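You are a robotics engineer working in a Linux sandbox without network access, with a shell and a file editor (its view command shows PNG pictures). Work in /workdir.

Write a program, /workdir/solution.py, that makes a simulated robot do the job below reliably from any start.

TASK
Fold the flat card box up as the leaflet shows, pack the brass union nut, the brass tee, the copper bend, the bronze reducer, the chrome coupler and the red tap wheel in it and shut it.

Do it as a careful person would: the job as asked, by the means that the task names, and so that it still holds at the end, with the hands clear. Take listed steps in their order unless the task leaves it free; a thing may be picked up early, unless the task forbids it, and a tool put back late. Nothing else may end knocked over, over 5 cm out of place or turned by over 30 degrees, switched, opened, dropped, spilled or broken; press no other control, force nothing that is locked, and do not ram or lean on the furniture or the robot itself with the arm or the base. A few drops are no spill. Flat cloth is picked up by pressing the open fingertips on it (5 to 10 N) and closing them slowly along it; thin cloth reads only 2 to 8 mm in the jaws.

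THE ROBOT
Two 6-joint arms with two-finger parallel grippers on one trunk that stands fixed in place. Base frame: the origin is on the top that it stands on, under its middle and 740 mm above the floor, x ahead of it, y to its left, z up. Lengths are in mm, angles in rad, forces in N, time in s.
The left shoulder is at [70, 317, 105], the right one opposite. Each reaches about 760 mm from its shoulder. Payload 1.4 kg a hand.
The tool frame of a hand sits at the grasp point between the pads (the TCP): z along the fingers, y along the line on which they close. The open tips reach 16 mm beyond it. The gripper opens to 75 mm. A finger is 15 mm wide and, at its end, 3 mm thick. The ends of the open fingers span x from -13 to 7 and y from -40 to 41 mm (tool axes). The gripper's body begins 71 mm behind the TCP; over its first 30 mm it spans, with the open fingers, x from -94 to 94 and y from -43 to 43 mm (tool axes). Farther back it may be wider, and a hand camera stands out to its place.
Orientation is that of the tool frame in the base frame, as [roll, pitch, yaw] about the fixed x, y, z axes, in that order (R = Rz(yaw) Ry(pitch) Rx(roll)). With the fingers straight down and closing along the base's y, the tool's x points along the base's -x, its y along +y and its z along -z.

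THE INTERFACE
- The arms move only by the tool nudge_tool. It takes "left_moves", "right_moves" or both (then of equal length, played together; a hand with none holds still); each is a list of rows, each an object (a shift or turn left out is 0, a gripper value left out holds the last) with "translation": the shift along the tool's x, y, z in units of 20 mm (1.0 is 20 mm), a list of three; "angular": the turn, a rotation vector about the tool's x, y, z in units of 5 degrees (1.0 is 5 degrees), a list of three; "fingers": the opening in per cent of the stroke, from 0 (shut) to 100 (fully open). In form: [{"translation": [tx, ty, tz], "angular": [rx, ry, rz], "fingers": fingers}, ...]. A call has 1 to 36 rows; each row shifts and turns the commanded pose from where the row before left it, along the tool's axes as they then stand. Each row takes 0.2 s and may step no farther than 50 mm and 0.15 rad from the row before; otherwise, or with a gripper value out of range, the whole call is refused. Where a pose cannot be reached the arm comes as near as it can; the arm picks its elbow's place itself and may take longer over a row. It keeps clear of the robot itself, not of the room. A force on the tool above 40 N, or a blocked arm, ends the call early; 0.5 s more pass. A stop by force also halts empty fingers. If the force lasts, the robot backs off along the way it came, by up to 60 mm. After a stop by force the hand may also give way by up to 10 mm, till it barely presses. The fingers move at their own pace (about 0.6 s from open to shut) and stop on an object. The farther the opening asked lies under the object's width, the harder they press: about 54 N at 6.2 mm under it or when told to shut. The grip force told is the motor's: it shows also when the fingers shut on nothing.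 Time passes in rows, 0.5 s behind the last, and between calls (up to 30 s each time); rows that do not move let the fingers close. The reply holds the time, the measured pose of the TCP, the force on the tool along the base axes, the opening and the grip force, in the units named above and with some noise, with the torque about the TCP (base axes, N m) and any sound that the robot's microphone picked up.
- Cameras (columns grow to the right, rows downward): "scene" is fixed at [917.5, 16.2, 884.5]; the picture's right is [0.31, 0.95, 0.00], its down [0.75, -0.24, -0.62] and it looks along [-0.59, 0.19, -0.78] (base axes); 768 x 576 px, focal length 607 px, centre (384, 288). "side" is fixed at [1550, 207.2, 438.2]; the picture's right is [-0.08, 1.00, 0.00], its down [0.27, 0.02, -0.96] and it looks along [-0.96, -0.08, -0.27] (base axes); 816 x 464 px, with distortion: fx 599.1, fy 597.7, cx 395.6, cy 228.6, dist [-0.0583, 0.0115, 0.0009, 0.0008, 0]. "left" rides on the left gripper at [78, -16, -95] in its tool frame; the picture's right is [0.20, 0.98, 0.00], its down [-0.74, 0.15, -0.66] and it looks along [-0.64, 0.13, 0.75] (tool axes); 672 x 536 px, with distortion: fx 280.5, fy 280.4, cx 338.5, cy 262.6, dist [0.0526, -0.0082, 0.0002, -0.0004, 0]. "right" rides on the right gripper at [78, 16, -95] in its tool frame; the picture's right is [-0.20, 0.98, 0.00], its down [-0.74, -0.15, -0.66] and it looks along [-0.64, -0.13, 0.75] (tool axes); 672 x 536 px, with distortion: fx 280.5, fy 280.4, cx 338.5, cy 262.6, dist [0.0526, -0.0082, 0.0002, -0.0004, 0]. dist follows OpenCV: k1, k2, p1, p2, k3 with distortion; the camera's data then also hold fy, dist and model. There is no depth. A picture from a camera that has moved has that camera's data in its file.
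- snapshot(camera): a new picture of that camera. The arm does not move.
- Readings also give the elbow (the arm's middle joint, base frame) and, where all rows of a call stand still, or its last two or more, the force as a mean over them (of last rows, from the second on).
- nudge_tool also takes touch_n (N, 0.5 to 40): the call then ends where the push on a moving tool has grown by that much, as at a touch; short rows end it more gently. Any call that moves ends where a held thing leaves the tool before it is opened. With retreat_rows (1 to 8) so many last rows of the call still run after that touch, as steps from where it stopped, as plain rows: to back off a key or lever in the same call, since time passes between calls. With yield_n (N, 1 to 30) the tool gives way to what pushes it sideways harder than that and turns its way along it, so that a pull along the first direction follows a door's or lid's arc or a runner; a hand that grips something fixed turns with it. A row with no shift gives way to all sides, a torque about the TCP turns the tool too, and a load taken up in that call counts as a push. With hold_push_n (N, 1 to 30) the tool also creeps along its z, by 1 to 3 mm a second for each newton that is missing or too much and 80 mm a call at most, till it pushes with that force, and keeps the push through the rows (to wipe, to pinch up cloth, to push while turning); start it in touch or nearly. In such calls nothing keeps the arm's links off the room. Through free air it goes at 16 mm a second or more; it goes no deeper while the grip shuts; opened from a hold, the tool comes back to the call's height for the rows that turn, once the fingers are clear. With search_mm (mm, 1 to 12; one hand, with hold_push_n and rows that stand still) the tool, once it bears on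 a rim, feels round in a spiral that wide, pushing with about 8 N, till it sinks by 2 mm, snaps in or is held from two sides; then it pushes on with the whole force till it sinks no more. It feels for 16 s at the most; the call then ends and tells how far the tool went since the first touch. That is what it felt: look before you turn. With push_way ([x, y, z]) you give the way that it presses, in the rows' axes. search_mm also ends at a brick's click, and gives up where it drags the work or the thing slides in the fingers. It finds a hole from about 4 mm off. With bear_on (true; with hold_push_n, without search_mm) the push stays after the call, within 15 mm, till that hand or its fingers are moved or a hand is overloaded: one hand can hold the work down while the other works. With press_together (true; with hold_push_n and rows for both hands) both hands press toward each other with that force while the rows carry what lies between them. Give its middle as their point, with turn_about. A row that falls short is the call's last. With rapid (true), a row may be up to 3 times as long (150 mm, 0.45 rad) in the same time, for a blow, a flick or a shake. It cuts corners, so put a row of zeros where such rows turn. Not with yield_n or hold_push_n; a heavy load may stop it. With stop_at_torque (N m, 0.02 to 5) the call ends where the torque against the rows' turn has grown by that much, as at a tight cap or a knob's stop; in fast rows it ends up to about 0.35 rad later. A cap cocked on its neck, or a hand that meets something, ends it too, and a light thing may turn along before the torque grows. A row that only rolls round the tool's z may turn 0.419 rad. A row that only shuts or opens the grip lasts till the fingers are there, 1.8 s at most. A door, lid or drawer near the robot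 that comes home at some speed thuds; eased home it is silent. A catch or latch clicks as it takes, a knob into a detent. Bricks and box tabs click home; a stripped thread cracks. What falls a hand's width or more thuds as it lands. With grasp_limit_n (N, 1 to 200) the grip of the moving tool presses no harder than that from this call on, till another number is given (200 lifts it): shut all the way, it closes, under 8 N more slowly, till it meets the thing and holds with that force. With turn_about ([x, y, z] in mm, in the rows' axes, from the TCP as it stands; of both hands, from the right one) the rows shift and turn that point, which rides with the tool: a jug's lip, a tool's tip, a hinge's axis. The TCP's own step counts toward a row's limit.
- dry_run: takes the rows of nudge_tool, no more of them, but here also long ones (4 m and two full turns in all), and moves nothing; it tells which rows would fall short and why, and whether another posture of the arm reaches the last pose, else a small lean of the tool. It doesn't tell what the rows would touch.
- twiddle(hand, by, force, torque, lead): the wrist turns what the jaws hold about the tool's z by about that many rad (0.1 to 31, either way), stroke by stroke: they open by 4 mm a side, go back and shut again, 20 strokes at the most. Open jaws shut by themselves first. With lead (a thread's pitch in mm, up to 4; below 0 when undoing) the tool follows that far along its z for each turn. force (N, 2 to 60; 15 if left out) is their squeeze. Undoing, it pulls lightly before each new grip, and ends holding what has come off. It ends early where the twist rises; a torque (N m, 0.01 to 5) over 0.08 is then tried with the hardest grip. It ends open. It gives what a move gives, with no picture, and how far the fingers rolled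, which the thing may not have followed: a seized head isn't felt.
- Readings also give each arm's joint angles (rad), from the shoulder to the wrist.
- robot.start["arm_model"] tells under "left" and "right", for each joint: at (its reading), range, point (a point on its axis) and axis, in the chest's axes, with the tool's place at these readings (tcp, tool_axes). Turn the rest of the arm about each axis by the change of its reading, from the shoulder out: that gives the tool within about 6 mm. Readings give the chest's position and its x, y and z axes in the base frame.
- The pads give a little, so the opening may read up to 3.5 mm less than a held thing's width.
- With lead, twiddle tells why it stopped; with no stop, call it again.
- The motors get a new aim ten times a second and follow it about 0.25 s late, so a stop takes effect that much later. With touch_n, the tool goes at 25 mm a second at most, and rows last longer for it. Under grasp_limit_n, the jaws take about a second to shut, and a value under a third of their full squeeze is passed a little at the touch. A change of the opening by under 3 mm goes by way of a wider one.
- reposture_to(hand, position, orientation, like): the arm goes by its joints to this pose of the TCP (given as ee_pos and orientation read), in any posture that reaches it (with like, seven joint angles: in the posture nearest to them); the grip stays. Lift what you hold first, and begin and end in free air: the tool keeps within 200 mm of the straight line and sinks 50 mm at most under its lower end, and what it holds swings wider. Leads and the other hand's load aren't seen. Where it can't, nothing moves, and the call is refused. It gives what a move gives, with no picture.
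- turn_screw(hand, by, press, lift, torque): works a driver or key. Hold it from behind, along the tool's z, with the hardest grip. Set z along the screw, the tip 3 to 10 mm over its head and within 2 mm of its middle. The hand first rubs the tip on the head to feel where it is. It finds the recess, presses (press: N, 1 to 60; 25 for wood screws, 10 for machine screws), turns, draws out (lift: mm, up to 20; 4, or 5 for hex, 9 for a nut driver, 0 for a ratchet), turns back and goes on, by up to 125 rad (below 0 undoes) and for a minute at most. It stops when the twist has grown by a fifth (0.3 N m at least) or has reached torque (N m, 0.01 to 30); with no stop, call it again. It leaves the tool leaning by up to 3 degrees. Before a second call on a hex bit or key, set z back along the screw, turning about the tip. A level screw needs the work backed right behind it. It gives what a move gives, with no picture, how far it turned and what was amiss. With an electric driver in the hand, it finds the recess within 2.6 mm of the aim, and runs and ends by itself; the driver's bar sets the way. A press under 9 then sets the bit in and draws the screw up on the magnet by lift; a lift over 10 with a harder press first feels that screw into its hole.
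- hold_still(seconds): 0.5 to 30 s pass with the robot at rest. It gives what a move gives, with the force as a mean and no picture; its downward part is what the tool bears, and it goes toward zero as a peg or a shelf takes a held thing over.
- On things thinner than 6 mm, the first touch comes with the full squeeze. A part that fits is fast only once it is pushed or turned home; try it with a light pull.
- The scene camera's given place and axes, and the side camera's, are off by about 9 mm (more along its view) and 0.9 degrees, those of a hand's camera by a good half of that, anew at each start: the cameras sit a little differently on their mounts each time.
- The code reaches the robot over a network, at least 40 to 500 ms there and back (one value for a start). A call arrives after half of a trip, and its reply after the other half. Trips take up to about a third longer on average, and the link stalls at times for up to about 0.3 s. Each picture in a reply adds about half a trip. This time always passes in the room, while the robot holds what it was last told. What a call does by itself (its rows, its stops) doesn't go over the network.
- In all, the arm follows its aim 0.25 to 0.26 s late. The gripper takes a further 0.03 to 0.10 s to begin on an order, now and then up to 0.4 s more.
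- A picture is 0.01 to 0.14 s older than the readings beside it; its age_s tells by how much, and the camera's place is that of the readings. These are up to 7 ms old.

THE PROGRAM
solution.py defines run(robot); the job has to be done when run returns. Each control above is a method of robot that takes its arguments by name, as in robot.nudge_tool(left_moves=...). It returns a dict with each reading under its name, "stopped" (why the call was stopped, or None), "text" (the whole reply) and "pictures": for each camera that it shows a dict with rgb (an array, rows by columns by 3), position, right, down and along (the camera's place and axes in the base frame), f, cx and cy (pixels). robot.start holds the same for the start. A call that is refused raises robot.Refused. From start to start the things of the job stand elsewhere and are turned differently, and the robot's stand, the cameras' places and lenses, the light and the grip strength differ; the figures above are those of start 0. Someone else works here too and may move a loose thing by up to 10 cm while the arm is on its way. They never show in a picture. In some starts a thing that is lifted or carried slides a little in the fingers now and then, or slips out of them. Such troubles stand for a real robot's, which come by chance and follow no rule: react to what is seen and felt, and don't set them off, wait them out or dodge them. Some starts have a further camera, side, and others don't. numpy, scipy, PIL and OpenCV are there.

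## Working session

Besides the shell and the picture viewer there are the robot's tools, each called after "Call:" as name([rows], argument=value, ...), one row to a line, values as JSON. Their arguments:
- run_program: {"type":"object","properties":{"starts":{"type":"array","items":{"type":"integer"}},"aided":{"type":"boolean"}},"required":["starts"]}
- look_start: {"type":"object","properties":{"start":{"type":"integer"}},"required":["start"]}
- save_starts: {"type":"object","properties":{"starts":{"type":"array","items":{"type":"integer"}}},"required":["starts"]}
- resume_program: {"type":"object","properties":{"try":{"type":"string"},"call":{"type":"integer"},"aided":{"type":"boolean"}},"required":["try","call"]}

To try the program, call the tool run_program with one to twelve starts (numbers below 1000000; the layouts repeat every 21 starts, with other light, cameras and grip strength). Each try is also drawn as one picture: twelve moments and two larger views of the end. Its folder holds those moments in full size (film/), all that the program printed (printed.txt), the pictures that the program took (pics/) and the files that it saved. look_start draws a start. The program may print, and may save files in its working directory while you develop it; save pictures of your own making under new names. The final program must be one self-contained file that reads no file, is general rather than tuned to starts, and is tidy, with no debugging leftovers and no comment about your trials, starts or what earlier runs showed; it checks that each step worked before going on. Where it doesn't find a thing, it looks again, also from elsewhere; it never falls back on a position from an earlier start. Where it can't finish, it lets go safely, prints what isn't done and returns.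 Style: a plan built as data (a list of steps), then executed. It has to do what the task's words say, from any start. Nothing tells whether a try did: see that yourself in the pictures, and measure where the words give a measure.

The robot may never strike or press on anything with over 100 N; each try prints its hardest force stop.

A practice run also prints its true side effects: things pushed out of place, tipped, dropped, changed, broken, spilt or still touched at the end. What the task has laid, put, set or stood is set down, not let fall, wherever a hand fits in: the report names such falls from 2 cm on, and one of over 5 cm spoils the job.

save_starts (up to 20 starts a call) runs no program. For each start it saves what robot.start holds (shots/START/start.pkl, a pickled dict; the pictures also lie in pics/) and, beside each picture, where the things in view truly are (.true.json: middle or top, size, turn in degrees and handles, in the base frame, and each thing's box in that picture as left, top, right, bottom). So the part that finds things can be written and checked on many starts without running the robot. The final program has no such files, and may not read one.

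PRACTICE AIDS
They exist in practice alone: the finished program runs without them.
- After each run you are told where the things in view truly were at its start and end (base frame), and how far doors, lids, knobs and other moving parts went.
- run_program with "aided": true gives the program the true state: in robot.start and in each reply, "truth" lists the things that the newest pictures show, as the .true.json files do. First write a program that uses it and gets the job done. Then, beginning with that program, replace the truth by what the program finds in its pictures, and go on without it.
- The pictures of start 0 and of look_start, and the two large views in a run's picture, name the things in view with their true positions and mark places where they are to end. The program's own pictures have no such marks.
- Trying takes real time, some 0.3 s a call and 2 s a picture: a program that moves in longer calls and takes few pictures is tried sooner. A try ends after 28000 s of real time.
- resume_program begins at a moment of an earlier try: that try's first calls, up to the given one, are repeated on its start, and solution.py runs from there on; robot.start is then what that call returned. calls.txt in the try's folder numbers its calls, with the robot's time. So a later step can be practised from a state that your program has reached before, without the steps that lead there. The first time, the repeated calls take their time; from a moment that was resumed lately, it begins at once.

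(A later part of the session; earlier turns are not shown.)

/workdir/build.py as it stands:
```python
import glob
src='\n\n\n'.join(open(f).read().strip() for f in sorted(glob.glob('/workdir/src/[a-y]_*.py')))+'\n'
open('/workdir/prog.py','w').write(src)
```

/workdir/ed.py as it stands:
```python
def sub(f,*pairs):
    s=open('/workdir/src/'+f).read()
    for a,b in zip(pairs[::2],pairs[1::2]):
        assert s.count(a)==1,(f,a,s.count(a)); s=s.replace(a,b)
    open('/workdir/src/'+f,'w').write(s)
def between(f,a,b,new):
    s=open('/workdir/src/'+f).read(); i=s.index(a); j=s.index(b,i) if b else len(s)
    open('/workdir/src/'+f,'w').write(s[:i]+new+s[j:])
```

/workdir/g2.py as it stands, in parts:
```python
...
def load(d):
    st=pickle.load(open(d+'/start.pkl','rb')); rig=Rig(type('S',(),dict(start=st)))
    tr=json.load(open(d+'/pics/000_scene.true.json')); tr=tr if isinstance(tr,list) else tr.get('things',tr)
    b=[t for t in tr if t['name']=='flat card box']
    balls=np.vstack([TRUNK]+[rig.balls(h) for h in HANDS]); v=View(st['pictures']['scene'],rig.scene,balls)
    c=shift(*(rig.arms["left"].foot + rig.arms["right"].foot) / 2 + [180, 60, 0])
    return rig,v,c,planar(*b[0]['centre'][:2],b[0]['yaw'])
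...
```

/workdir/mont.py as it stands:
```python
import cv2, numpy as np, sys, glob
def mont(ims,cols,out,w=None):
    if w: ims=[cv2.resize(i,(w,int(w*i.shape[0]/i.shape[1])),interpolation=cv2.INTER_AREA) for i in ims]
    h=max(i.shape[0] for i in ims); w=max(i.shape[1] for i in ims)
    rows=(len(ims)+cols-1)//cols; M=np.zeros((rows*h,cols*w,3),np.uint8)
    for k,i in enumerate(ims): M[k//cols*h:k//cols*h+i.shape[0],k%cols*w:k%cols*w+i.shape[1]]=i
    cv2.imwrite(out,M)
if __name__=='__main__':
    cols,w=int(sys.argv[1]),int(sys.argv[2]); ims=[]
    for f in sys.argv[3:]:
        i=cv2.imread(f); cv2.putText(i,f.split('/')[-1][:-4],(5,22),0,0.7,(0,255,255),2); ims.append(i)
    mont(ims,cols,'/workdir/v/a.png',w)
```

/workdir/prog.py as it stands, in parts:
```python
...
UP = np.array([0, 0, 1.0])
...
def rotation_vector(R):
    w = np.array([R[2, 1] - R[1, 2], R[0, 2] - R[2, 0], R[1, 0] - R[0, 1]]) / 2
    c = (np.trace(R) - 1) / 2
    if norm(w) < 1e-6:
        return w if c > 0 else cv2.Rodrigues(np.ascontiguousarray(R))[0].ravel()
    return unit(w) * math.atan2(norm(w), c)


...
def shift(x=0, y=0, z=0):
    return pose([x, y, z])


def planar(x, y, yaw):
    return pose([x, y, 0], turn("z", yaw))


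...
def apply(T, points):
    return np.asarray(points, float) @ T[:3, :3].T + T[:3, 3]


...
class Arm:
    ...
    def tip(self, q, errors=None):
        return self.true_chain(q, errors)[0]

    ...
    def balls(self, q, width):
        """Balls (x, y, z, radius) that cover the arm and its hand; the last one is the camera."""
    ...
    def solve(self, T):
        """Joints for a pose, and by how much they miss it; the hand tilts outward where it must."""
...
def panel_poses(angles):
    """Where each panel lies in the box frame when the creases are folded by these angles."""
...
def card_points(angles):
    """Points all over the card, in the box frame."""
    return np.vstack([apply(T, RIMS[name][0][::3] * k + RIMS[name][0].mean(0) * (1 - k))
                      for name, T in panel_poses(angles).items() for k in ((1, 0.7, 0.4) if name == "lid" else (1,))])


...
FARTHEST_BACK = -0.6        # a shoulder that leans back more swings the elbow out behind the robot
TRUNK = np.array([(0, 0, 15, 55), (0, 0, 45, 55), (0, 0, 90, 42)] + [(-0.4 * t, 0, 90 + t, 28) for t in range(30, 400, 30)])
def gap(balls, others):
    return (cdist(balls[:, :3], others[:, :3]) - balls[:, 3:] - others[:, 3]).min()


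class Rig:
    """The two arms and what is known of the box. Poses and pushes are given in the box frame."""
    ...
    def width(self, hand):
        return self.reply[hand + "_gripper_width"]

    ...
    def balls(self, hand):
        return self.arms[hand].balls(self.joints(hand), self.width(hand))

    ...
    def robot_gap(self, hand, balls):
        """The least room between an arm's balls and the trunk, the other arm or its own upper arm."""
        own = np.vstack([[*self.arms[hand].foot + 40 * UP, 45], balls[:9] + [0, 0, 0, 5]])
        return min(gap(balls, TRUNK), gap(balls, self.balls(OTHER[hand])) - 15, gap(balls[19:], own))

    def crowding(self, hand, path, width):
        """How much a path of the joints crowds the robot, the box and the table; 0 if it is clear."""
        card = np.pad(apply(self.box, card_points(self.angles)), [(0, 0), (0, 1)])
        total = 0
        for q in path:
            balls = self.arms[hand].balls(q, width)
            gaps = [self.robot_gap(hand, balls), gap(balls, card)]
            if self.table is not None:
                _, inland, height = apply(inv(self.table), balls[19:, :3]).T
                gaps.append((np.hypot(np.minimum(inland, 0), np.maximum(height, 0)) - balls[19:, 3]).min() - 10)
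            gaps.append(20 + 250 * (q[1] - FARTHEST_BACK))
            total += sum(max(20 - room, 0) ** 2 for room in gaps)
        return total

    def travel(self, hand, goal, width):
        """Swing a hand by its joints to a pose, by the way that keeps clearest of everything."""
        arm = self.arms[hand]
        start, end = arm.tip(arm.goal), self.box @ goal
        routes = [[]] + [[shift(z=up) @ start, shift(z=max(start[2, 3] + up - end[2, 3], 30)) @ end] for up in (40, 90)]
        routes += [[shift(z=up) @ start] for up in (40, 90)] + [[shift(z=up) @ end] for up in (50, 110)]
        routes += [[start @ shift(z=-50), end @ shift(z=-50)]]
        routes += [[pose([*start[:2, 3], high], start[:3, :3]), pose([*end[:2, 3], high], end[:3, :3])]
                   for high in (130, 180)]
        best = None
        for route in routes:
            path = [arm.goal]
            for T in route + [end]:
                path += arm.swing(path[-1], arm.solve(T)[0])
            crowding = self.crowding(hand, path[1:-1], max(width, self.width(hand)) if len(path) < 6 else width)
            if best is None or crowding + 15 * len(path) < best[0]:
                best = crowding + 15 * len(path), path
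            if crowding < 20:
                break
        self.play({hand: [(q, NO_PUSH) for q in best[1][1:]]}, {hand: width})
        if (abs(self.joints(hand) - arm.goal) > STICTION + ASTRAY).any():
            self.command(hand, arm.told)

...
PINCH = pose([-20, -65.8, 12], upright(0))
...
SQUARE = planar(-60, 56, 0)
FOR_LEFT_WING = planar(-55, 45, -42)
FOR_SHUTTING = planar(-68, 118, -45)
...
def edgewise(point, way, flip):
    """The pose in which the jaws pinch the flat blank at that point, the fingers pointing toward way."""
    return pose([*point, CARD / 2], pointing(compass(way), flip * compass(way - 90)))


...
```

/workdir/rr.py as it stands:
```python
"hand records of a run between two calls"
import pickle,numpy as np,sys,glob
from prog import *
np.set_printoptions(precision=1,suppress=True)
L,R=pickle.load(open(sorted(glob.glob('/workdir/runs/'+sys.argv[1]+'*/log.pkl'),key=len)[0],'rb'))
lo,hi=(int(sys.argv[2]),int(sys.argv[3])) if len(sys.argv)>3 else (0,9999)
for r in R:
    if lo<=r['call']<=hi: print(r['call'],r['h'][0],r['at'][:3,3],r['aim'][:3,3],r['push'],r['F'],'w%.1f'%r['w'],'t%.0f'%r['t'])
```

Call:
resume_program(try="088_start3042", call=290, aided=true)

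```text
start 3042: the program ran to its end; ended at 725 s after 89 calls; force stops 0; side effects: none; picture: runs/089_start3042/film.png
truly, at the start (base frame, mm): flat card box middle [220.0, 119.0, 2.0], turned 37.0 degrees; brass union nut middle [555.0, 228.0, 12.0], turned 120.0 degrees; flat card box inside top [219.0, 120.0, 3.0], turned 37.0 degrees; brass tee middle [525.0, 283.0, 14.0], turned 120.0 degrees; copper bend middle [489.0, 343.0, 13.0], turned 120.0 degrees; bronze reducer middle [494.0, 193.0, 14.0], turned 120.0 degrees; chrome coupler middle [463.0, 247.0, 14.0], turned 120.0 degrees; red tap wheel middle [432.0, 301.0, 13.0], turned 120.0 degrees; fittings tray middle [491.0, 263.0, 6.0], turned 120.0 degrees; flat card box right side middle [316.0, 190.0, 2.0], turned to 0.0 degrees (shut 90.0, open 0.0); flat card box right back ear middle [261.0, 263.0, 2.0], turned to 0.0 degrees (shut 90.0, open 0.0); flat card box right front ear middle [372.0, 114.0, 2.0], turned to -0.0 degrees (shut 90.0, open 0.0); flat card box right lid wing middle [199.0, 329.0, 2.0], turned to 0.0 degrees (shut 90.0, open 0.0); pink t-shirt middle [361.0, 522.0, 35.0], its own corners (two of the hem, then the upper outer ends) [[415.0, 462.0, 2.0], [349.0, 503.0, 1.0], [419.0, 604.0, 1.0], [353.0, 428.0, 3.0]], the middle of its top edge [334.0, 625.0, 2.0], 17% lying open; flat card box back wall middle [165.0, 193.0, 2.0], turned to -0.0 degrees (shut 90.0, open 0.0); flat card box front wall middle [275.0, 45.0, 2.0], turned to -0.0 degrees (shut 90.0, open 0.0)
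truly, at the end (base frame, mm): flat card box middle [310.0, -37.0, 2.0], turned 45.0 degrees; brass union nut middle [263.0, -64.0, 11.0], turned 74.0 degrees; flat card box inside top [309.0, -36.0, 3.0], turned 45.0 degrees; brass tee middle [525.0, 283.0, 14.0], turned 120.0 degrees; copper bend middle [489.0, 343.0, 13.0], turned 120.0 degrees; bronze reducer middle [494.0, 193.0, 14.0], turned 120.0 degrees; chrome coupler middle [463.0, 247.0, 14.0], turned 120.0 degrees; red tap wheel middle [432.0, 301.0, 13.0], turned 120.0 degrees; flat card box wall top middle [357.0, -84.0, 47.0], turned to 87.0 degrees (shut 90.0, open 0.0); flat card box left back ear middle [216.0, -44.0, 24.0], turned to 98.6 degrees (shut 90.0, open 0.0); flat card box back wall middle [247.0, 26.0, 11.0], turned to 24.7 degrees (shut 90.0, open 0.0); flat card box right back ear middle [317.0, 57.0, 24.0], turned to 97.7 degrees (shut 90.0, open 0.0); flat card box inner wall middle [354.0, -82.0, 25.0], turned to 92.0 degrees (shut 90.0, open 0.0); flat card box front wall middle [359.0, -87.0, 24.0], turned to 89.3 degrees (shut 90.0, open 0.0); flat card box left side middle [242.0, -106.0, 24.0], turned to 89.1 degrees (shut 90.0, open 0.0); flat card box right side middle [379.0, 31.0, 24.0], turned to 89.1 degrees (shut 90.0, open 0.0)
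truly, parts that move: flat card box right side turns from 90 (shut) to 0 (open) degrees: 0 at the start, 0 to 136.4 on the way, 89.1 at the end; flat card box right back ear turns from 90 (shut) to 0 (open) degrees: 0 at the start, -1 to 172 on the way, 97.7 at the end; flat card box right front ear turns from 90 (shut) to 0 (open) degrees: -0 at the start, -4.1 to 150.7 on the way, 89.6 at the end; flat card box right lid wing turns from 90 (shut) to 0 (open) degrees: 0 at the start, 0 to 165.6 on the way, 93.7 at the end; flat card box back wall turns from 90 (shut) to 0 (open) degrees: -0 at the start, -8.9 to 25.3 on the way, 24.7 at the end; flat card box front wall turns from 90 (shut) to 0 (open) degrees: -0 at the start, -1.1 to 91.8 on the way, 89.3 at the end; flat card box inner wall turns from 90 (shut) to 0 (open) degrees: 0 at the start, 0 to 109.9 on the way, 92 at the end; flat card box lid turns from 90 (shut) to 0 (open) degrees: -0 at the start, -0.9 to 23.5 on the way, 7 at the end
in the flap call 322 t 609 real 97 mem 203
   view 10 l true (-67.2 55.9 -0.0) iw=
   view 11 r true (-67.2 55.9 -0.0) iw=
     find_box (-65.5 56.3 -0.5) q0.27 0.1s
     find_box (-65.6 56.3 -0.5) q0.27 0.5s
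   view 12 l true (-64.4 54.5 1.0) fw=9
   view 13 s true (-64.4 54.5 1.0) fw=9
     find_box (-57.8 55.7 1.2) q0.28 0.1s
     find_box (-55.8 55.7 1.3) q0.28 0.5s
     find_angle back wall 16 q0.49 0.7s
     find_angle flap 60 q0.50 0.2s
  CHECK True bw 16/None f 60/52.2
STEP 19 set the right wing upright call 335 t 638 real 144 mem 203
   view 14 l true (-63.0 54.5 -0.0) fw=
   view 15 s true (-63.0 54.5 -0.0) fw=
     find_box (-59.9 57.0 -1.0) q0.24 0.1s
     find_box (-59.9 57.0 -1.1) q0.25 0.4s
     find_angle back wall 2 q0.36 0.5s
     find_angle right wing 90 q0.39 0.1s
  CHECK True bw 2/None rw 90/93.7
STEP 20 set the left wing upright call 343 t 657 real 172 mem 203
   view 16 l true (-63.0 54.5 1.0) iw=9
   view 17 s true (-63.0 54.5 1.0) iw=9
     find_box (-57.7 56.1 0.6) q0.26 0.1s
     find_box (-57.4 55.8 0.6) q0.26 0.4s
     find_angle back wall 6 q0.46 0.5s
     find_angle left wing 90 q0.43 0.1s
  CHECK True bw 6/None lw 90/94.3
STEP 21 raise the lid again call 351 t 674 real 199 mem 203
   view 18 l true (-63.0 55.9 -0.0) fw=
   view 19 s true (-63.0 55.9 -0.0) fw=
     find_box (-57.1 58.5 -1.2) q0.27 0.1s
     find_box (-56.8 58.2 -1.3) q0.27 0.5s
     find_angle back wall 26 q0.44 0.6s
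  CHECK True bw 26/None
STEP 22 pack the brass union nut call 360 t 695 real 230 mem 203
   view 20 s true (-63.0 55.9 -0.0) f=5
     find_fittings nut 0.83 e(10 -7), tee 0.84 e(9 -7 3), bend 0.80 e(9 -5 3), reducer 0.70 e(8 -7), coupler 0.68 e(8 -6 -3), wheel 0.75 e(6 -7) 0.9s
     grasp_for brass union nut way 60 w34 head -30 pitch 20 at [365.1  20.7] 0.4s
   view 21 l true (-63.0 55.9 -0.0) rs=
     find_fittings nut 0.61 e(4 -3), tee 0.84 e(5 -5 3), bend 0.85 e(6 -4 -9) 0.6s
     grasp_for brass union nut way 60 w34 head -30 pitch 20 at [360.6  16.2] 0.4s
   view 22 l true (-63.0 55.9 -0.0) rs=
   view 23 s true (-63.0 55.9 -0.0) rs=
     find_box (-55.6 57.5 -0.2) q0.34 0.1s
     find_box (-52.5 57.1 0.1) q0.34 0.2s
   view 24 l true (-63.0 55.9 -0.0) lbe
     find_box (-58.6 55.0 -0.1) q0.25 0.1s
     find_box (19.8 -41.6 -0.5) q0.07 0.1s
   view 25 l true (-61.6 55.9 -0.0) wt=
     find_box (-56.6 55.0 1.1) q0.27 0.1s
     find_box (-59.1 53.2 -0.2) q0.29 0.1s
     find_fittings nut 0.54 e(3 -1) 0.5s
END 23 call 379 t 725 real 272 mem 474
```

```bash
cd /workdir && python3 - <<'E'
import pickle,numpy as np,glob
from prog import *
np.set_printoptions(precision=1,suppress=True,linewidth=200)
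L,R=pickle.load(open('runs/089_start3042/log.pkl','rb'))
for r in R:
    if r['call']<325 or r['call']>358:
        D=r['at']@inv(r['aim'])
        print(r['call'],r['h'][0],r['at'][:3,3],(r['at']-r['aim'])[:3,3],'rot',np.degrees(rotation_vector(D[:3,:3])),'err',r['err'],r['F'], int(r['push'].any()))
E
grep -n reposture -B1 runs/089_start3042/calls.txt | tail -12; head -20 runs/089_start3042/printed.txt
```

```text
291 l [354.7 298.3 168.7] [ 0.4  2.4 -1.2] rot [0.4 0.3 0.4] err [-0.3  0.2 -0.1  0.2  0.2  0. ] [-0.9  0.6 -1.1] 0
292 r [-58.6 -50.    9.7] [-1.9 -2.3 -2.3] rot [-0.4  0.3  0.6] err [-0.1  0.1  0.4 -0.3  0.5 -0.7] [ 1.9 -0.4  4.8] 1
297 l [-156.5  233.6  153.1] [0. 0. 0.] rot [-0. -0.  0.] err [0. 0. 0. 0. 0. 0.] [-1.2  1.1 -0.3] 0
298 r [-18.  -66.1   9.8] [ 0.9 -0.5 -0.5] rot [-0.  -0.2 -0.2] err [-0.1  0.   0.1 -0.2  0.1  0.1] [2.  1.2 0.3] 0
299 r [-16.9 -66.2 100.2] [ 2.  -1.   0.3] rot [ 0.1 -0.2 -0.3] err [-0.3  0.1 -0.2 -0.1 -0.  -0.1] [ 0.   0.1 -0.8] 0
302 l [177.6 212.  142. ] [-2.1  2.4 -1.5] rot [0.4 0.5 0.2] err [-0.1 -0.2  0.5  0.3  0.2  0.1] [-4.1 -0.4 -2.4] 0
304 l [169.9 108.5 111.1] [ 0.  -1.4  1.3] rot [-0.2 -0.4  0.1] err [ 0.2 -0.5  0.6 -0.7  0.1  0.3] [-3.4  1.5 -1.8] 0
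306 l [170.5 110.  109.8] [ 0.6  0.  -0. ] rot [ 0.2 -0.2 -0.1] err [ 0.   0.1 -0.2  0.   0.2 -0.1] [-2.7  1.3 -1.5] 0
308 r [-19.4 -65.6  68.4] [ 0.7  0.2 -1.6] rot [-0.2  0.2  0.2] err [ 0.   0.5 -0.3  0.1  0.1 -0.2] [-0.1  0.3  1.6] 0
310 r [-20.9 -65.3  10.7] [-0.9  0.6 -1.3] rot [-0.   0.1 -0. ] err [ 0.1  0.1  0.2 -0.2 -0.   0.2] [0.4 0.7 1. ] 0
311 r [-22.  -66.6   9. ] [-1.9 -0.7 -3. ] rot [-0.3  0.6 -0.2] err [ 0.   0.4  0.3 -0.1 -0.   0.2] [ 0.7 -0.1  3.4] 0
312 l [-136.4  206.7  104.5] [ 0.1 -1.1 -0.8] rot [ 0.2  0.3 -0.5] err [-0.8 -0.6  0.2 -0.7 -0.9 -1.5] [-0.9 -0.5  1.3] 0
314 l [-106.5  183.3   75. ] [ 0.7  1.5 -2.7] rot [0.7 0.  0.4] err [-0.1  0.8  0.1  0.   0.1  0.3] [-1.   0.8  1.5] 0
315 l [-106.1  183.1   76.6] [ 1.   1.3 -1.2] rot [ 0.2 -0.4 -0.2] err [-0.3 -0.7  0.6 -0.3 -0.1 -0.8] [-1.  -1.   0.7] 0
316 l [-80.8 180.6  82.9] [-1.3  1.9  0.5] rot [ 0.6  0.4 -0.2] err [ 0.   0.2 -0.2  0.7  0.4 -0.1] [-2.6  0.8 -0.4] 0
318 l [-94.8 176.8  86.3] [-0.1  0.9 -0.7] rot [ 0.3 -0.2 -0.2] err [ 0.1 -0.   0.2  0.   0.3 -0.1] [ 2.2 -2.   1. ] 0
319 l [-96.2 176.5  86.9] [-1.5  0.6 -0.1] rot [ 0.1 -0.3 -0.5] err [ 0.4 -0.4  0.4  0.   0.2 -0.3] [-0.  -0.8 -0.2] 0
320 l [-101.1  191.1  137.8] [-0.6 -1.1  1.7] rot [-0.5 -0.5  0.1] err [ 0.4 -0.5  0.1 -0.3  0.2  0.5] [-1.1 -0.1 -1.4] 0
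323 r [ 14.1 -57.4   8.6] [-1.2  2.  -3.3] rot [ 0.   0.4 -0.1] err [ 0.2  0.5  0.  -0.2 -0.2  0.3] [-2.1 -0.2  3.2] 1
361 r [-20.5 -65.6  10.1] [-0.1  0.2 -1.9] rot [-0.5 -0.1  0. ] err [ 0.3 -0.1  0.6 -0.6  0.5  0.3] [ 1.4 -0.5 -1.2] 0
362 r [-21.2 -66.5  81.5] [-0.8 -0.7 -0.4] rot [-0.1  0.1  0.3] err [-0.  -0.1  0.2 -0.1  0.1 -0.3] [-1.3 -0.  -1.9] 0
363 r [-239.9 -320.8  175.7] [-1.9 -3.   5.7] rot [-1.2 -0.1 -0.3] err [-0.3 -0.4 -0.7 -0.   0.4 -0.1] [ 1.2 -2.5  1.3] 0
365 l [350.2  27.6  78. ] [-1.6 -0.7 -1.7] rot [ 0.4  0.6 -0.3] err [ 0.1  0.8 -1.2  1.  -0.3 -0.1] [-2.9  4.6 -2.9] 0
367 l [358.6  16.8   6.9] [-2.1  0.7 -0.5] rot [ 0.4  0.3 -0. ] err [ 0.2  0.1 -0.1  0.5  0.   0.1] [ 0.  -2.   2.3] 0
368 l [360.   16.8   6.5] [-0.7  0.6 -0.8] rot [ 0.3  0.1 -0. ] err [ 0.   0.2 -0.1  0.3  0.  -0. ] [-2.4  1.7  1.5] 0
369 l [359.5  18.7  39. ] [-1.1  2.5 -8.4] rot [0.9 0.6 0.1] err [-0.   0.5  0.8 -0.3  0.1  0. ] [-0.1  1.2 -1.6] 0
370 l [152.6   7.5  60.6] [-2.4  2.5 -5.3] rot [ 0.6  0.1 -0.2] err [ 0.3  0.   1.1 -0.5  0.1  0. ] [ 0.2 -2.5  0.2] 0
373 l [-53.2  23.2  64.9] [-1.2 -0.8 -1.5] rot [ 0.6  0.1 -0.5] err [ 0.   0.9 -1.   0.7 -0.3 -0.4] [ 0.6  3.4 -2.5] 0
375 l [-53.2  25.2   7. ] [-1.2  1.3  1.6] rot [ 0.2  0.1 -0.1] err [ 0.1 -0.1 -0.3  0.6 -0.1  0.1] [-0.3 -0.7  7.7] 1
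376 l [-54.8  25.9   5.1] [-2.8  1.9 -0.3] rot [ 0.5  0.1 -0.2] err [ 0.4  0.2 -0.3  0.5 -0.1  0.2] [0.6 0.3 2.4] 1
377 l [-53.8  23.4  67. ] [-1.8 -0.6 -0.4] rot [0.2 0.1 0. ] err [ 0.2  0.4 -0.5  0.2 -0.1  0.2] [ 0.2 -2.4 -0.7] 0
378 l [-0.5 24.7 93.4] [-0.5 -0.3 -1.5] rot [ 0.2 -0.1  0.1] err [ 0.1  0.3 -0.1  0.   0.1  0.1] [ 1.   4.6 -2.2] 0
226-226 424.4 s nudge_tool
227:227 425.4 s reposture_to
228:228 426.4 s reposture_to
--
295-295 563.2 s nudge_tool
296:296 564.2 s reposture_to
297:297 565.2 s reposture_to
--
312-312 590.5 s nudge_tool
313:313 591.5 s reposture_to
STEP 17 fold in the left wing call 290 t 550 real 0 mem 103
   view 0 l true (-64.4 44.6 -41.0) iw
   view 1 r true (-64.4 44.6 -41.0) iw
     find_box (-60.1 45.7 -40.9) q0.34 0.1s
     find_box (-69.2 39.3 -34.9) q0.19 0.2s
  !! 295 left hand out of reach, approached as far as the arm can: row 23 (row 23: the arm would meet the robot's body; short by 4.0 mm and 0.087 rad)
Trouble in the step 'fold in the left wing': an arm could not reach its pose.
   view 2 l true (-64.4 44.6 -41.0) wt
   view 3 s true (-64.4 44.6 -41.0) wt
     find_box (-56.9 47.0 -39.4) q0.21 0.1s
     find_box (-56.8 47.0 -39.4) q0.21 0.3s
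     find_angle back wall 32 q0.38 0.6s
     find_angle left wing 0 q0.48 0.2s
   view 4 l true (-64.4 44.6 -41.0) wt
     find_box (-57.7 47.6 -40.0) q0.23 0.2s
     find_box (-57.9 47.8 -40.1) q0.23 0.4s
     find_angle back wall 32 q0.51 0.9s
     find_angle left wing 0 q0.56 0.3s
   view 5 l true (-64.4 44.6 -41.0) wt
     find_box (-58.0 47.9 -40.0) q0.24 0.2s
```

```bash
cd /workdir && cat > /tmp/e.py <<'E'
import sys; sys.path.insert(0,'/workdir')
from ed import *
sub('e_rig.py','def crowding(self, hand, path, width):','def crowding(self, hand, path, width, farthest_back=FARTHEST_BACK):',
'(q[1] - FARTHEST_BACK)','(q[1] - farthest_back)',
'''        best = None
        for route in routes:''','''        best, farthest_back = None, min(FARTHEST_BACK, arm.goal[1], arm.solve(end)[0][1])
        for route in routes:''',
'''            crowding = self.crowding(hand, path[1:-1], max(width, self.width(hand)) if len(path) < 6 else width)
''','''            opening = max(width, self.width(hand)) if len(path) < 6 else width
            crowding = self.crowding(hand, path[1:-1], opening, farthest_back)
''')
E
python3 /tmp/e.py && python3 build.py && cat > lw3.py <<'E'
"planned route of the left hand to the left wing"
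import pickle,numpy as np,glob,sys
from prog import *
np.set_printoptions(precision=2,suppress=True,linewidth=200)
for d in sorted(glob.glob('runs/08[238]*/log.pkl')):
    D=d[:-7]
    L,R=pickle.load(open(D+'log.pkl','rb')); M=pickle.load(open(D+'marks.pkl','rb'))
    if 18 not in M: continue
    X=[r for r in R if r['h']=='left' and r['step']==17 and r['w']>55 and r['aim'][0,3]<-110 and r['aim'][2,3]<125]
    if not X: continue
    r=X[0]; prev=[x for x in R if x['h']=='left' and x['call']<r['call']][-1]
    l=[x for x in L if x['call']<r['call']][-1]; l2=[x for x in L if x['call']>r['call']][0]
    rig=Rig.__new__(Rig); rig.__dict__.update(pickle.loads(M[17])[0]); rig.reply=l['r']; rig.box=l2['box']; rig.angles=l['angles']
    arm=rig.arms['left']; arm.goal=prev['q']; out=[]
    rig.play=lambda paths,w: out.append(np.array([q for q,_ in paths['left']])); rig.command=lambda *a: None
    rig.travel('left',inv(rig.box)@arm.tip(r['q']),62); Q=out[0]
    card=np.pad(apply(rig.box, card_points(rig.angles)), [(0, 0), (0, 1)])
    late=Q[Q[:,0]>1.3]
    print(D[5:],len(Q),'max q3 late %.2f'%late[:,3].max(),'card gap %.0f'%min(gap(arm.balls(q,62),card) for q in Q[:-2]),'robot gap %.0f'%min(rig.robot_gap('left',arm.balls(q,62)) for q in Q))
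E
python3 lw3.py
```

```text
082_start1008/ 27 max q3 late 1.39 card gap 67 robot gap 24
082_start1012/ 19 max q3 late 1.26 card gap 52 robot gap 28
082_start1014/ 18 max q3 late 1.31 card gap 51 robot gap 17
082_start1020/ 17 max q3 late 1.05 card gap 25 robot gap 14
082_start1022/ 25 max q3 late 1.46 card gap 67 robot gap 11
082_start1023/ 27 max q3 late 1.33 card gap 67 robot gap 23
082_start1024/ 27 max q3 late 1.32 card gap 67 robot gap 29
082_start1026/ 16 max q3 late 1.10 card gap 18 robot gap 23
082_start1027/ 22 max q3 late 1.12 card gap 15 robot gap 17
083_start2017/ 25 max q3 late 1.41 card gap 67 robot gap 14
083_start2018/ 19 max q3 late 1.27 card gap 58 robot gap 15
083_start2019/ 16 max q3 late 1.04 card gap 18 robot gap 20
083_start2021/ 19 max q3 late 1.33 card gap 57 robot gap 12
083_start2023/ 26 max q3 late 1.35 card gap 67 robot gap 27
083_start2024/ 18 max q3 late 1.28 card gap 62 robot gap 9
083_start2025/ 19 max q3 late 1.32 card gap 58 robot gap 17
083_start2027/ 27 max q3 late 1.32 card gap 67 robot gap 24
088_start2021/ 18 max q3 late 1.32 card gap 56 robot gap 12
088_start2024/ 26 max q3 late 1.36 card gap 67 robot gap 22
088_start2026/ 19 max q3 late 1.27 card gap 51 robot gap 11
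088_start3038/ 16 max q3 late 1.09 card gap 22 robot gap 11
088_start3042/ 27 max q3 late 1.30 card gap 67 robot gap 30
088_start3050/ 18 max q3 late 1.34 card gap 55 robot gap 11
088_start3052/ 19 max q3 late 1.25 card gap 58 robot gap 21
088_start3054/ 19 max q3 late 1.29 card gap 58 robot gap 17
088_start3084/ 16 max q3 late 1.06 card gap 18 robot gap 23
```

```bash
cd /workdir && cat > lw4.py <<'E'
import pickle,numpy as np,glob,sys
from prog import *
np.set_printoptions(precision=2,suppress=True,linewidth=200)
S=[]
for d in sorted(glob.glob('runs/08[238]*/log.pkl')):
    D=d[:-7]; M=pickle.load(open(D+'marks.pkl','rb'))
    if 18 in M: S.append(pickle.loads(M[17])[0])
grasp=edgewise((-108, 205), -50, -1)
for place in [(-55,45,-42),(-55,32,-42),(-55,20,-42),(-70,45,-42),(-70,32,-42),(-55,45,-50),(-55,45,-34),(-55,32,-50),(-40,32,-42)]:
    o=[]
    for st in S:
        box=st['table']@planar(*place); a=st['arms']['left']; r=st['arms']['right']
        T=box@panel_poses({"back wall":30,"left wing":18})["left wing"]@grasp@shift(z=-48)
        q,m=a.solve(T); b=a.balls(q,62); own=np.vstack([[*a.foot + 40 * UP, 45], b[:9] + [0, 0, 0, 5]])
        Q=[a.solve(box@panel_poses({"back wall":np.interp(an,[18,100],[30,32]),"left wing":an})["left wing"]@grasp) for an in (18,60,100,140)]
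        qr,mr=r.solve(box@PINCH)
        o.append([gap(b[19:],own),gap(b,TRUNK),q[1],q[3],m,max(x[1] for x in Q),max(x[0][3] for x in Q),qr[2],mr])
    o=np.array(o); print(place,'own %.0f..%.0f trunk %.0f q1 %.2f q3 %.2f miss %.1f | roll miss %.1f q3 %.2f | right bend %.2f miss %.1f'%(o[:,0].min(),o[:,0].max(),o[:,1].min(),o[:,2].min(),o[:,3].max(),o[:,4].max(),o[:,5].max(),o[:,6].max(),o[:,7].min(),o[:,8].max()))
E
python3 lw4.py
```

```text
(-55, 45, -42) own -4..16 trunk 90 q1 -1.07 q3 1.20 miss 0.2 | roll miss 0.2 q3 1.45 | right bend 1.55 miss 0.2
(-55, 32, -42) own 7..26 trunk 91 q1 -1.08 q3 1.02 miss 0.2 | roll miss 0.2 q3 1.46 | right bend 1.53 miss 0.2
(-55, 20, -42) own 16..36 trunk 96 q1 -1.07 q3 0.88 miss 0.2 | roll miss 0.2 q3 1.46 | right bend 1.51 miss 0.2
(-70, 45, -42) own -7..21 trunk 75 q1 -0.95 q3 1.16 miss 0.2 | roll miss 0.2 q3 1.41 | right bend 1.63 miss 0.2
(-70, 32, -42) own 13..31 trunk 74 q1 -0.96 q3 1.00 miss 0.2 | roll miss 0.2 q3 1.42 | right bend 1.61 miss 0.2
(-55, 45, -50) own -11..8 trunk 142 q1 -1.51 q3 1.07 miss 8.7 | roll miss 8.5 q3 1.49 | right bend 1.60 miss 0.2
(-55, 45, -34) own -21..4 trunk 32 q1 -0.60 q3 1.16 miss 0.2 | roll miss 0.2 q3 1.29 | right bend 1.49 miss 0.2
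(-55, 32, -50) own -1..17 trunk 140 q1 -1.51 q3 0.93 miss 6.6 | roll miss 9.0 q3 1.48 | right bend 1.58 miss 0.2
(-40, 32, -42) own 3..22 trunk 111 q1 -1.20 q3 1.03 miss 0.2 | roll miss 1.0 q3 1.49 | right bend 1.44 miss 0.2
```

```bash
cd /workdir && sed -i 's/FOR_LEFT_WING = planar(-55, 45, -42)/FOR_LEFT_WING = planar(-68, 34, -42)/' src/i_lid.py && python3 build.py && grep -n "not between" -B8 -A3 runs/088_start2021/dev.txt | cut -c1-170; grep -n "STEP 2[2-4]" runs/088_start2021/dev.txt; cat > pk.py <<'E'
"grasps of fittings: where the tips came to rest and how wide the jaws read"
import pickle,numpy as np,glob,sys
from prog import *
np.set_printoptions(precision=1,suppress=True,linewidth=200)
for d in sorted(sum((glob.glob('runs/%s*/log.pkl'%a) for a in sys.argv[1:]),[])):
    L,R=pickle.load(open(d,'rb')); R=[r for r in R if r['h']=='left' and 22<=r['step']<=28]; o=[]
    for a,b in zip(R,R[1:]):
        if a['aim'][2,3]<9 and a['aim'][0,3]>130 and np.allclose(a['aim'],b['aim'],atol=.01) and b['w']<a['w']-3:
            o.append('%4.1f %2.0f>%2.0f'%(a['at'][2,3]-a['aim'][2,3],a['w']-16,b['w']))
    print(d[5:18],' | '.join(o))
E
python3 pk.py 082 083 088
```

```text
184-  CHECK True bw 30/None
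185-STEP 22 pack the brass union nut call 344 t 658 real 1213 mem 317
186-   view 67 s true (-52.4 52.4 1.0) rw=9
187-     find_fittings nut 0.79 e(-5 -2), tee 0.68 e(-5 -3 -1), bend 0.75 e(-4 -3 -1), reducer 0.65 e(-4 -4), coupler 0.73 e(-3 -1 179), wheel 0.74 e(-5 -4) 0.9s
188-     grasp_for brass union nut way 60 w34 head -31 pitch 15 at [302.6 123.3] 0.1s
189-   view 68 l true (-52.4 52.4 1.0) rw=9
190-     find_fittings nut 0.54 e(-9 -9), tee 0.64 e(-7 -7 -1), reducer 0.83 e(-6 -3), coupler 0.67 e(-7 -4 173), wheel 0.47 e(-8 -7) 0.5s
191-     grasp_for brass union nut way 60 w34 head -31 pitch 15 at [293.6 123.4] 0.1s
192:Trouble in the step 'pack the brass union nut': the brass union nut is not between the jaws.
193-   view 69 l true (-52.4 52.4 1.0) lbe=
194-     find_box (-63.4 56.1 0.4) q0.26 0.1s
195-     find_box (-56.5 94.6 -8.9) q0.13 0.1s
185:STEP 22 pack the brass union nut call 344 t 658 real 1213 mem 317
223:STEP 23 pack the brass tee call 380 t 714 real 1297 mem 637
239:STEP 24 pack the copper bend call 395 t 736 real 1329 mem 637
082_start1008 -0.9 34>31 | -1.0 43>44 | -0.9 35>34 |  0.2 31>28 | -0.3 38>37 | -0.3 38>36
082_start1012  0.1 34>30 |  0.3 32>30 | -1.0 36>34 |  1.0 31>27 |  0.0 22>22 |  0.5 38>37
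082_start1014 -0.1 34>31 | -0.4 31>29 | -0.2 36>34 | -0.3 31>31 | -0.2 22>22 | -1.4 38>36
082_start1020 -0.3 34>31 |  0.1 31>29 |  0.1 36>34 |  0.3 31>28 |  1.2 21>22 |  1.7 38>36
082_start1022 -0.3 34>31 | -0.7 31>29 | -0.7 36>36 | -0.8 31>28 | -0.4 22>22 | -0.4 38>36
082_start1023 -1.3 34>31 | -0.3 31>29 |  0.2 36>34 | -2.0 32>28 | -1.4 22>22 | -1.0 38>36
082_start1024 -0.4 34>30 | -0.7 32>29 |  0.6 36>34 | -0.1 31>31 | -0.7 22>22 |  1.1 38>36
082_start1026 -0.1 34>30 | -0.8 44>43 |  7.6 36>33 | -1.0 31>27 | -1.1 22>22 | -0.9 38>36
082_start1027 -0.5 34>30 |  0.7 44>43 |  2.0 36>34 | -0.1 31>31 |  0.6 38>37 |  0.3 38>36
083_start2017 -0.7 34>34 | -0.3 31>29 | -1.4 36>34 | -0.0 31>27 |  0.0 38>37 | -1.4 38>36
083_start2018 -0.9 34>30 | -1.5 30>29 | -1.3 36>34 | -1.4 31>29 | -1.7 22>22 | -1.3 38>36
083_start2019 -1.0 34>30 | -1.3 32>29 | -1.8 36>34 | -0.9 31>27 | -1.6 22>22 | -1.8 38>36
083_start2021 -1.0 34>31 |  0.0 31>29 | -0.6 36>34 | -0.2 31>29 | -0.0 23>22 | -0.8 38>36
083_start2023 -0.6 34>31 | -0.5 31>29 | -0.7 36>34 | -1.0 31>28 | -0.1 39>37 |  1.1 38>36
083_start2024 -0.3 34>31 |  0.5 31>29 |  0.8 36>34 | -0.6 31>32 | -0.7 22>22 | -0.1 38>36
083_start2025 -2.2 34>35 | -1.6 30>29 | -0.4 36>34 | -1.9 31>28 | -2.2 22>22 | -1.9 38>36
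083_start2026 
083_start2027 -0.9 34>33 | -0.9 44>43 | -1.8 36>34 |  0.2 31>32 | -0.2 38>37 | -0.4 38>37
088_start2021 -1.1 34> 0 | -0.7 34>35 | -0.6 30>29 | -0.7 36>34 | -0.1 31>31 | -0.1 22>22 | -0.2 38>37
088_start2024 -0.4 34>31 |  0.6 31>29 |  0.3 36>34 | -0.4 31>32 | -0.3 22>22 | -0.0 38>36
088_start2026 -0.3 34>35 | -0.3 31>29 | -0.8 36>34 | -0.6 31>31 | -0.4 38>37 | -0.8 38>36
088_start3038 -1.9 34>31 | -1.9 31>29 | -1.4 36>34 | -1.1 31>27 | -1.9 22>22 | -0.8 38>36
088_start3042 16.7 34> 0 | 14.8 34> 0 | 15.2 34> 0 | -0.8 34> 2
088_start3050 -0.7 34>34 | -0.6 32>29 | -0.5 36>34 | -0.0 32>32 | -0.1 21>22 |  0.8 38>36
088_start3052 -0.8 34>31 | -0.6 30>29 | -0.7 36>34 | -1.3 31>28 | -1.1 38>37 | -0.3 38>36
088_start3054 -1.4 34>34 | -0.9 31>29 | -0.2 36>34 | -1.7 31>32 | -1.3 22>22 | -1.5 38>36
088_start3084 -0.6 33>30 | -0.9 30>29 | -1.1 36>34 | -1.1 31>28 | -0.8 21>22 | -0.9 38>36
```

```bash
cd /workdir && sed -n 192,222p runs/088_start2021/dev.txt | cut -c1-190; python3 rr.py 088_start2021 348 368; python3 - <<'E'
import pickle
L,R=pickle.load(open('/workdir/runs/088_start2021/log.pkl','rb'))
for i in range(67,76):
    t=L[i]['truth'].get('brass union nut'); print(i,L[i]['call'],t and (t['centre'],t['yaw'],t.get('tilt'),t.get('size')))
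E
python3 mont.py 2 672 runs/088_start2021/views/068.png runs/088_start2021/views/072.png; sed -n 1,45p src/d_fittings.py
```

```text
Trouble in the step 'pack the brass union nut': the brass union nut is not between the jaws.
   view 69 l true (-52.4 52.4 1.0) lbe=
     find_box (-63.4 56.1 0.4) q0.26 0.1s
     find_box (-56.5 94.6 -8.9) q0.13 0.1s
     find_fittings  0.5s
   view 70 l true (-52.4 52.4 1.0) wt=9
     find_box (-60.3 57.7 0.4) q0.40 0.0s
     find_fittings  0.5s
   view 71 s true (-52.4 52.4 1.0) wt=9
     find_fittings coupler 0.46 e(3 4 130), wheel 0.74 e(-4 -3) 0.9s
   view 72 l true (-52.4 52.4 1.0) bw=2
     find_box (-62.9 55.2 0.6) q0.23 0.1s
     find_box (-63.2 55.5 0.4) q0.24 0.1s
     find_fittings  0.5s
   view 73 l true (-52.4 52.4 1.0) rw=9
     find_fittings nut 0.54 e(-1 -10), tee 0.69 e(-4 -3 -0), reducer 0.75 e(-4 -2), coupler 0.62 e(-7 -2 172), wheel 0.71 e(-4 -3) 0.5s
     grasp_for brass union nut way 120 w34 head 29 pitch 15 at [350.9  96. ] 0.1s
   view 74 l true (-52.4 52.4 1.0) rw=9
     find_fittings nut 0.67 e(-2 -7), tee 0.70 e(-7 -1 -0), bend 0.69 e(-7 -2 -1), reducer 0.74 e(-8 -2), coupler 0.71 e(-8 -1 172), wheel 0.73 e(-8 -3) 0.5s
     grasp_for brass union nut way 120 w34 head 29 pitch 15 at [353.9  96. ] 0.1s
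   view 75 l true (-52.4 52.4 1.0) rs=8
   view 76 s true (-52.4 52.4 1.0) rs=8
     find_box (-58.9 60.2 1.1) q0.30 0.1s
     find_box (-59.3 60.3 1.1) q0.30 0.2s
   view 77 l true (-52.4 52.4 1.0) lbe=
     find_box (-60.3 53.2 0.8) q0.26 0.0s
     find_box (56.0 -42.4 -0.2) q0.17 0.1s
   view 78 l true (-53.1 53.1 1.0) wt=9
     find_box (-61.3 54.8 1.9) q0.23 0.1s
     find_box (-0.1 185.9 0.7) q0.08 0.1s
     find_fittings nut 0.89 e(6 6) 0.5s
349 l [294.2 126.   78.9] [292.6 129.3  80.9] [0. 0. 0.] [-1.3  2.6 -1.3] w49.8 t669
351 l [291.3 126.4   6.3] [293.7 123.5   7.5] [0. 0. 0.] [-1.  -0.1  3.8] w49.8 t673
352 l [294.3 125.7   6.5] [293.7 123.5   7.5] [0. 0. 0.] [-0.5 -0.9  2.8] w0.0 t674
353 l [294.9 126.3   6.5] [294.4 125.8   6.5] [0. 0. 0.] [ 0.9 -2.   4.8] w0.0 t675
354 l [281.5 133.1  99.2] [283.  132.1  99.9] [0. 0. 0.] [-0.1  0.9 -1.6] w0.0 t678
355 l [-5.  29.1 91.7] [ 0.1 25.  94.9] [0. 0. 0.] [ 1.4  5.5 -1.5] w61.3 t680
357 l [ 18.5 -32.5  96.6] [ 20.1 -35.1  99.9] [0. 0. 0.] [-0.6  6.6 -3.2] w61.3 t682
360 l [-3.7 24.6 97. ] [ 0.1 25.  94.9] [0. 0. 0.] [ 0.4 -2.8  2.4] w61.3 t686
364 l [297.7 125.1 107.9] [297.8 122.3 109.9] [0. 0. 0.] [ 0.2  0.6 -0.3] w61.3 t691
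366 l [340.2  89.9  79.5] [340.8  90.4  80.9] [0. 0. 0.] [-1.6  2.9 -2. ] w50.4 t694
368 l [353.   98.1   6.8] [353.9  96.1   7.4] [0. 0. 0.] [-0.4  0.   2.9] w50.4 t698
67 348 ([442.0, 268.0, 12.0], -14.0, 0, [36.0, 31.0, 15.0])
68 350 ([442.0, 268.0, 12.0], -14.0, 0, [36.0, 31.0, 15.0])
69 356 ([497.0, 284.0, 12.0], -72.0, 0, [36.0, 31.0, 15.0])
70 358 ([497.0, 284.0, 12.0], -72.0, 0, [36.0, 31.0, 15.0])
71 359 ([497.0, 284.0, 12.0], -72.0, 0, [36.0, 31.0, 15.0])
72 363 ([497.0, 284.0, 12.0], -72.0, 0, [36.0, 31.0, 15.0])
73 365 ([497.0, 284.0, 12.0], -72.0, 0, [36.0, 31.0, 15.0])
74 367 ([497.0, 284.0, 12.0], -72.0, 0, [36.0, 31.0, 15.0])
75 372 ([420.0, 81.0, 68.0], -161.0, 5, [36.0, 31.0, 15.0])
# ---------------------------------------------------------------- seeing the fittings

# Hues: the range of red's share in its warmth. Balls of that radius about the cores make up its shape.
# Grasps: the direction of closing, the width there, and the place (x, y).
Fitting = namedtuple("Fitting", "hues cores radius grasps")


def ring(hues, width, height):
    cores = [(width / 2 - 4) * compass(way) + z * UP for way in range(0, 360, 15) for z in (4 - height / 2, 0, height / 2 - 4)]
    return Fitting(hues, np.array(cores), 4.5, [(way, width, 0, 0) for way in range(0, 180, 15)])


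def pipes(hues, ends, grasps, radius=8.5):
    return Fitting(hues, np.vstack([np.linspace([*a, 0], [*b, 0], 10) for a, b in ends]), radius, grasps)


BRASS = (-0.3, 0.26)
FITTINGS = {
    "brass union nut": ring(BRASS, 34, 15),
    "brass tee": pipes(BRASS, [((-16, -6), (16, -6)), ((0, -6), (0, 9))], [(90, 31, 0, 0), (0, 44, 0, -3)]),
    "copper bend": pipes((0.45, 0.6), [((-9, -9), (11, -9)), ((-9, -9), (-9, 11))], [(0, 36, 0, -5), (90, 36, -5, 0)]),
    "bronze reducer": ring((0.33, 0.42), 31, 20),
    "chrome coupler": pipes(None, [((-12, 0), (12, 0))], [(90, 22, 0, 0), (0, 38, 0, 0)], 11),
    "red tap wheel": ring((0.7, 1.05), 38, 15),
}
PIXEL = 1.5             # of a top view
MID_HEIGHT = 12.5
PATCH = grid(*[np.arange(-24, 25) * PIXEL] * 2, [0])


def blurred(image, mm):
    return cv2.GaussianBlur(image, (0, 0), mm / PIXEL)


def looks_like(rgb, seen, hues):
    """How much each pixel of a top view looks like metal or paint of those hues, from 0 to 1; chrome has none."""
    red, green, blue = np.log(rgb + 8).transpose(2, 0, 1)
    warmth = red - blue
    if hues:
        hue = (red - green) / np.maximum(warmth, 0.1)
        likeness = ramp(warmth, 0.1, 0.9) * ramp(abs(hue - np.clip(hue, *hues)), 0.14, 0)
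        return seen * ramp(likeness, min(np.median(likeness[seen]), 0.7), 0.9)
    # On the grey tray chrome shows by its glints, on wood and card as a spot that is less warm.
    ground = np.log(cv2.medianBlur(np.uint8(rgb), 41) + np.float32(8))
    ground_warmth, lighter = ground[..., 0] - ground[..., 2], blurred(green, 2) - ground[..., 1]
```

View /workdir/v/a.png

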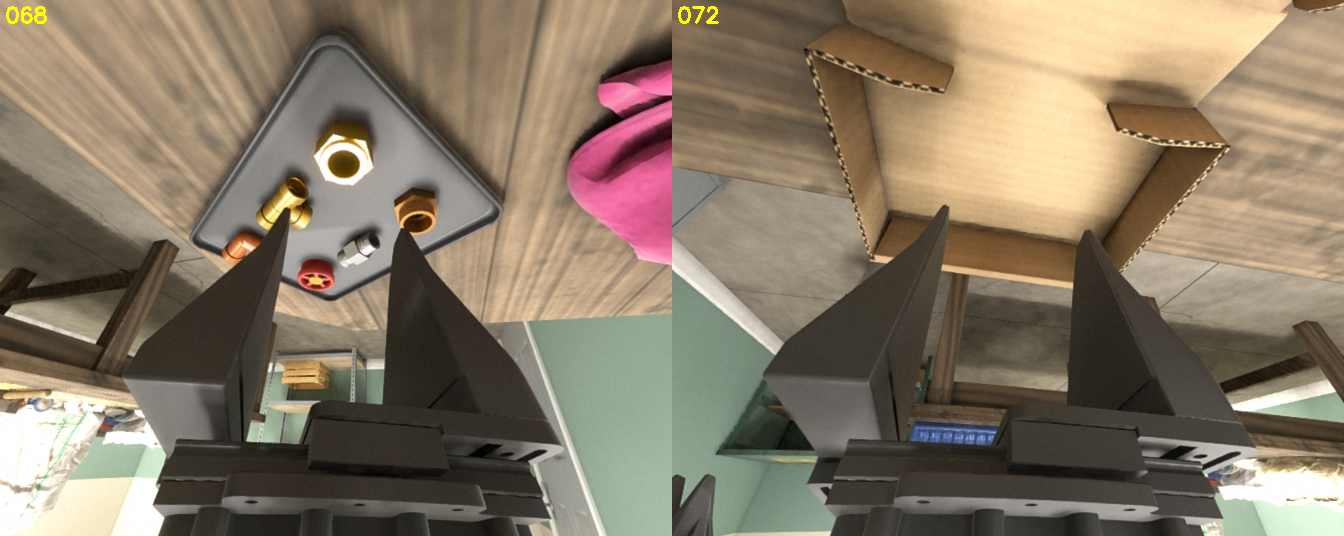

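```bash
cd /workdir && sed -n 45,130p src/d_fittings.py; cat c1.py | head -30
```

```text
    ground_warmth, lighter = ground[..., 0] - ground[..., 2], blurred(green, 2) - ground[..., 1]
    tray = ramp(ground_warmth, 0.41, 0.29)
    bare = min(np.percentile([*ground_warmth[seen & (tray < 0.5)], 0.67], 25), 0.67)
    glints = np.maximum(ramp(np.sqrt(abs(cv2.cornerMinEigenVal(green, 7))), 0.04, 0.2), ramp(lighter, 0.08, 0.44))
    glints *= ramp(blurred(ramp(warmth, 0.4, 0.7), 12), 0.18, 0)
    cool = ramp(blurred(np.minimum(ground_warmth, bare) - warmth, 6), 0.09, 0.19) * ramp(lighter, -0.58, -0.18)
    return seen * (glints * tray + cool * (1 - tray))


def stencil(cores, radius, ray):
    """A kernel that gives the mean over a shape, as it shows along that ray, less the mean around it."""
    across = np.eye(3) - np.outer(ray, ray)
    beyond = cdist(PATCH @ across, cores @ across).min(1).reshape(49, 49) - radius
    on, around = beyond < 0, (beyond > 2) & (beyond < 8)
    return np.float32(on / on.sum() - around / around.sum())


def matches(fitting, likeness, corner, eye):
    """The best few (score, x, y, yaw) of a fitting in a top view that begins at corner and is seen from eye."""
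    blobs = cv2.GaussianBlur(likeness, (0, 0), 6) - cv2.GaussianBlur(likeness, (0, 0), 14)
    padded = np.pad(likeness, 32)
    for _ in range(4):
        i, j = np.unravel_index(blobs.argmax(), blobs.shape)
        cv2.circle(blobs, (int(j), int(i)), 20, -1, -1)
        place = corner + PIXEL * np.array([i, j, 0])
        yaws = range(0, 360, 6) if len(fitting.grasps) < 3 else [0]
        kernels = (stencil(fitting.cores @ turn("z", -yaw), fitting.radius, unit(place - eye)) for yaw in yaws)
        score = np.array([cv2.matchTemplate(padded[i:i + 65, j:j + 65], kernel, cv2.TM_CCORR) for kernel in kernels])
        k, *offset = np.unravel_index(score.argmax(), score.shape)
        yield score.max(), *(place[:2] + PIXEL * (np.array(offset) - 8)), yaws[k]


def find_fittings(view, frame, half, free):
    """The poses and scores of the fittings within half (x, y) of a level frame's origin, at points that are free."""
    axes = [np.arange(-h, h, PIXEL) for h in half]
    points = apply(frame, grid(*axes, [MID_HEIGHT]))
    seen = (view.shows(points) & free(points)).reshape(len(axes[0]), -1)
    if not seen.any():
        return {}
    rgb = sample(view.rgb, view.pixels(points).reshape(*seen.shape, 2))
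    corner, eye = np.array([-half[0], -half[1], MID_HEIGHT]), apply(inv(frame), view.pose[:3, 3])
    options = [[None] + [(name, *match) for match in matches(fitting, looks_like(rgb, seen, fitting.hues), corner, eye)
                         if match[0] > 0.37] for name, fitting in FITTINGS.items()]
    choices = ([option for option in choice if option] for choice in product(*options))
    apart = (c for c in choices if all(math.dist(a[2:4], b[2:4]) > 22 for a, b in combinations(c, 2)))
    best = max(apart, key=lambda choice: sum(option[1] ** 2 for option in choice))
    return {name: (frame @ planar(*place), score) for name, score, *place in best}
"in-box views of the runs, with the coupler's true place"
import pickle,glob,sys,cv2,numpy as np,os
from prog import *
out=[]
for d in sorted(glob.glob('runs/0[78][0-9]_start*')):
    if int(d[5:8])<77 or not os.path.exists(d+'/log.pkl') or '1022' in d: continue
    L,R=pickle.load(open(d+'/log.pkl','rb'))
    for i,l in enumerate(L):
        if l['cam']!='left' or not l.get('step') or not 22<=l['step']<=28: continue
        eye=(inv(l['box'])@l['pose'])[:3,3]
        if abs(l['r']['left_gripper_width']-62)>1.5 or abs(eye[0])>60: continue
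        box=L[i+1]['box'] if i+1<len(L) else l['box']
        K={**l['known']}; b=K.get('flat card box'); 
        t=l['truth'].get('chrome coupler') or K.get('chrome coupler')
        B=planar(*b['centre'][:2],b['yaw']); c=(inv(B)@planar(*t['centre'][:2],t['yaw']))
        out.append(dict(d=d,i=i,pic=l['pic'],pose=l['pose'],balls=l['balls'],box=box,angles=l['angles'],step=l['step'],c=(c[0,3],c[1,3],yaw_of(c)),seen='chrome coupler' in l['truth']))
pickle.dump(out,open('c1.pkl','wb')); print(len(out),len({o['d'] for o in out}))
```

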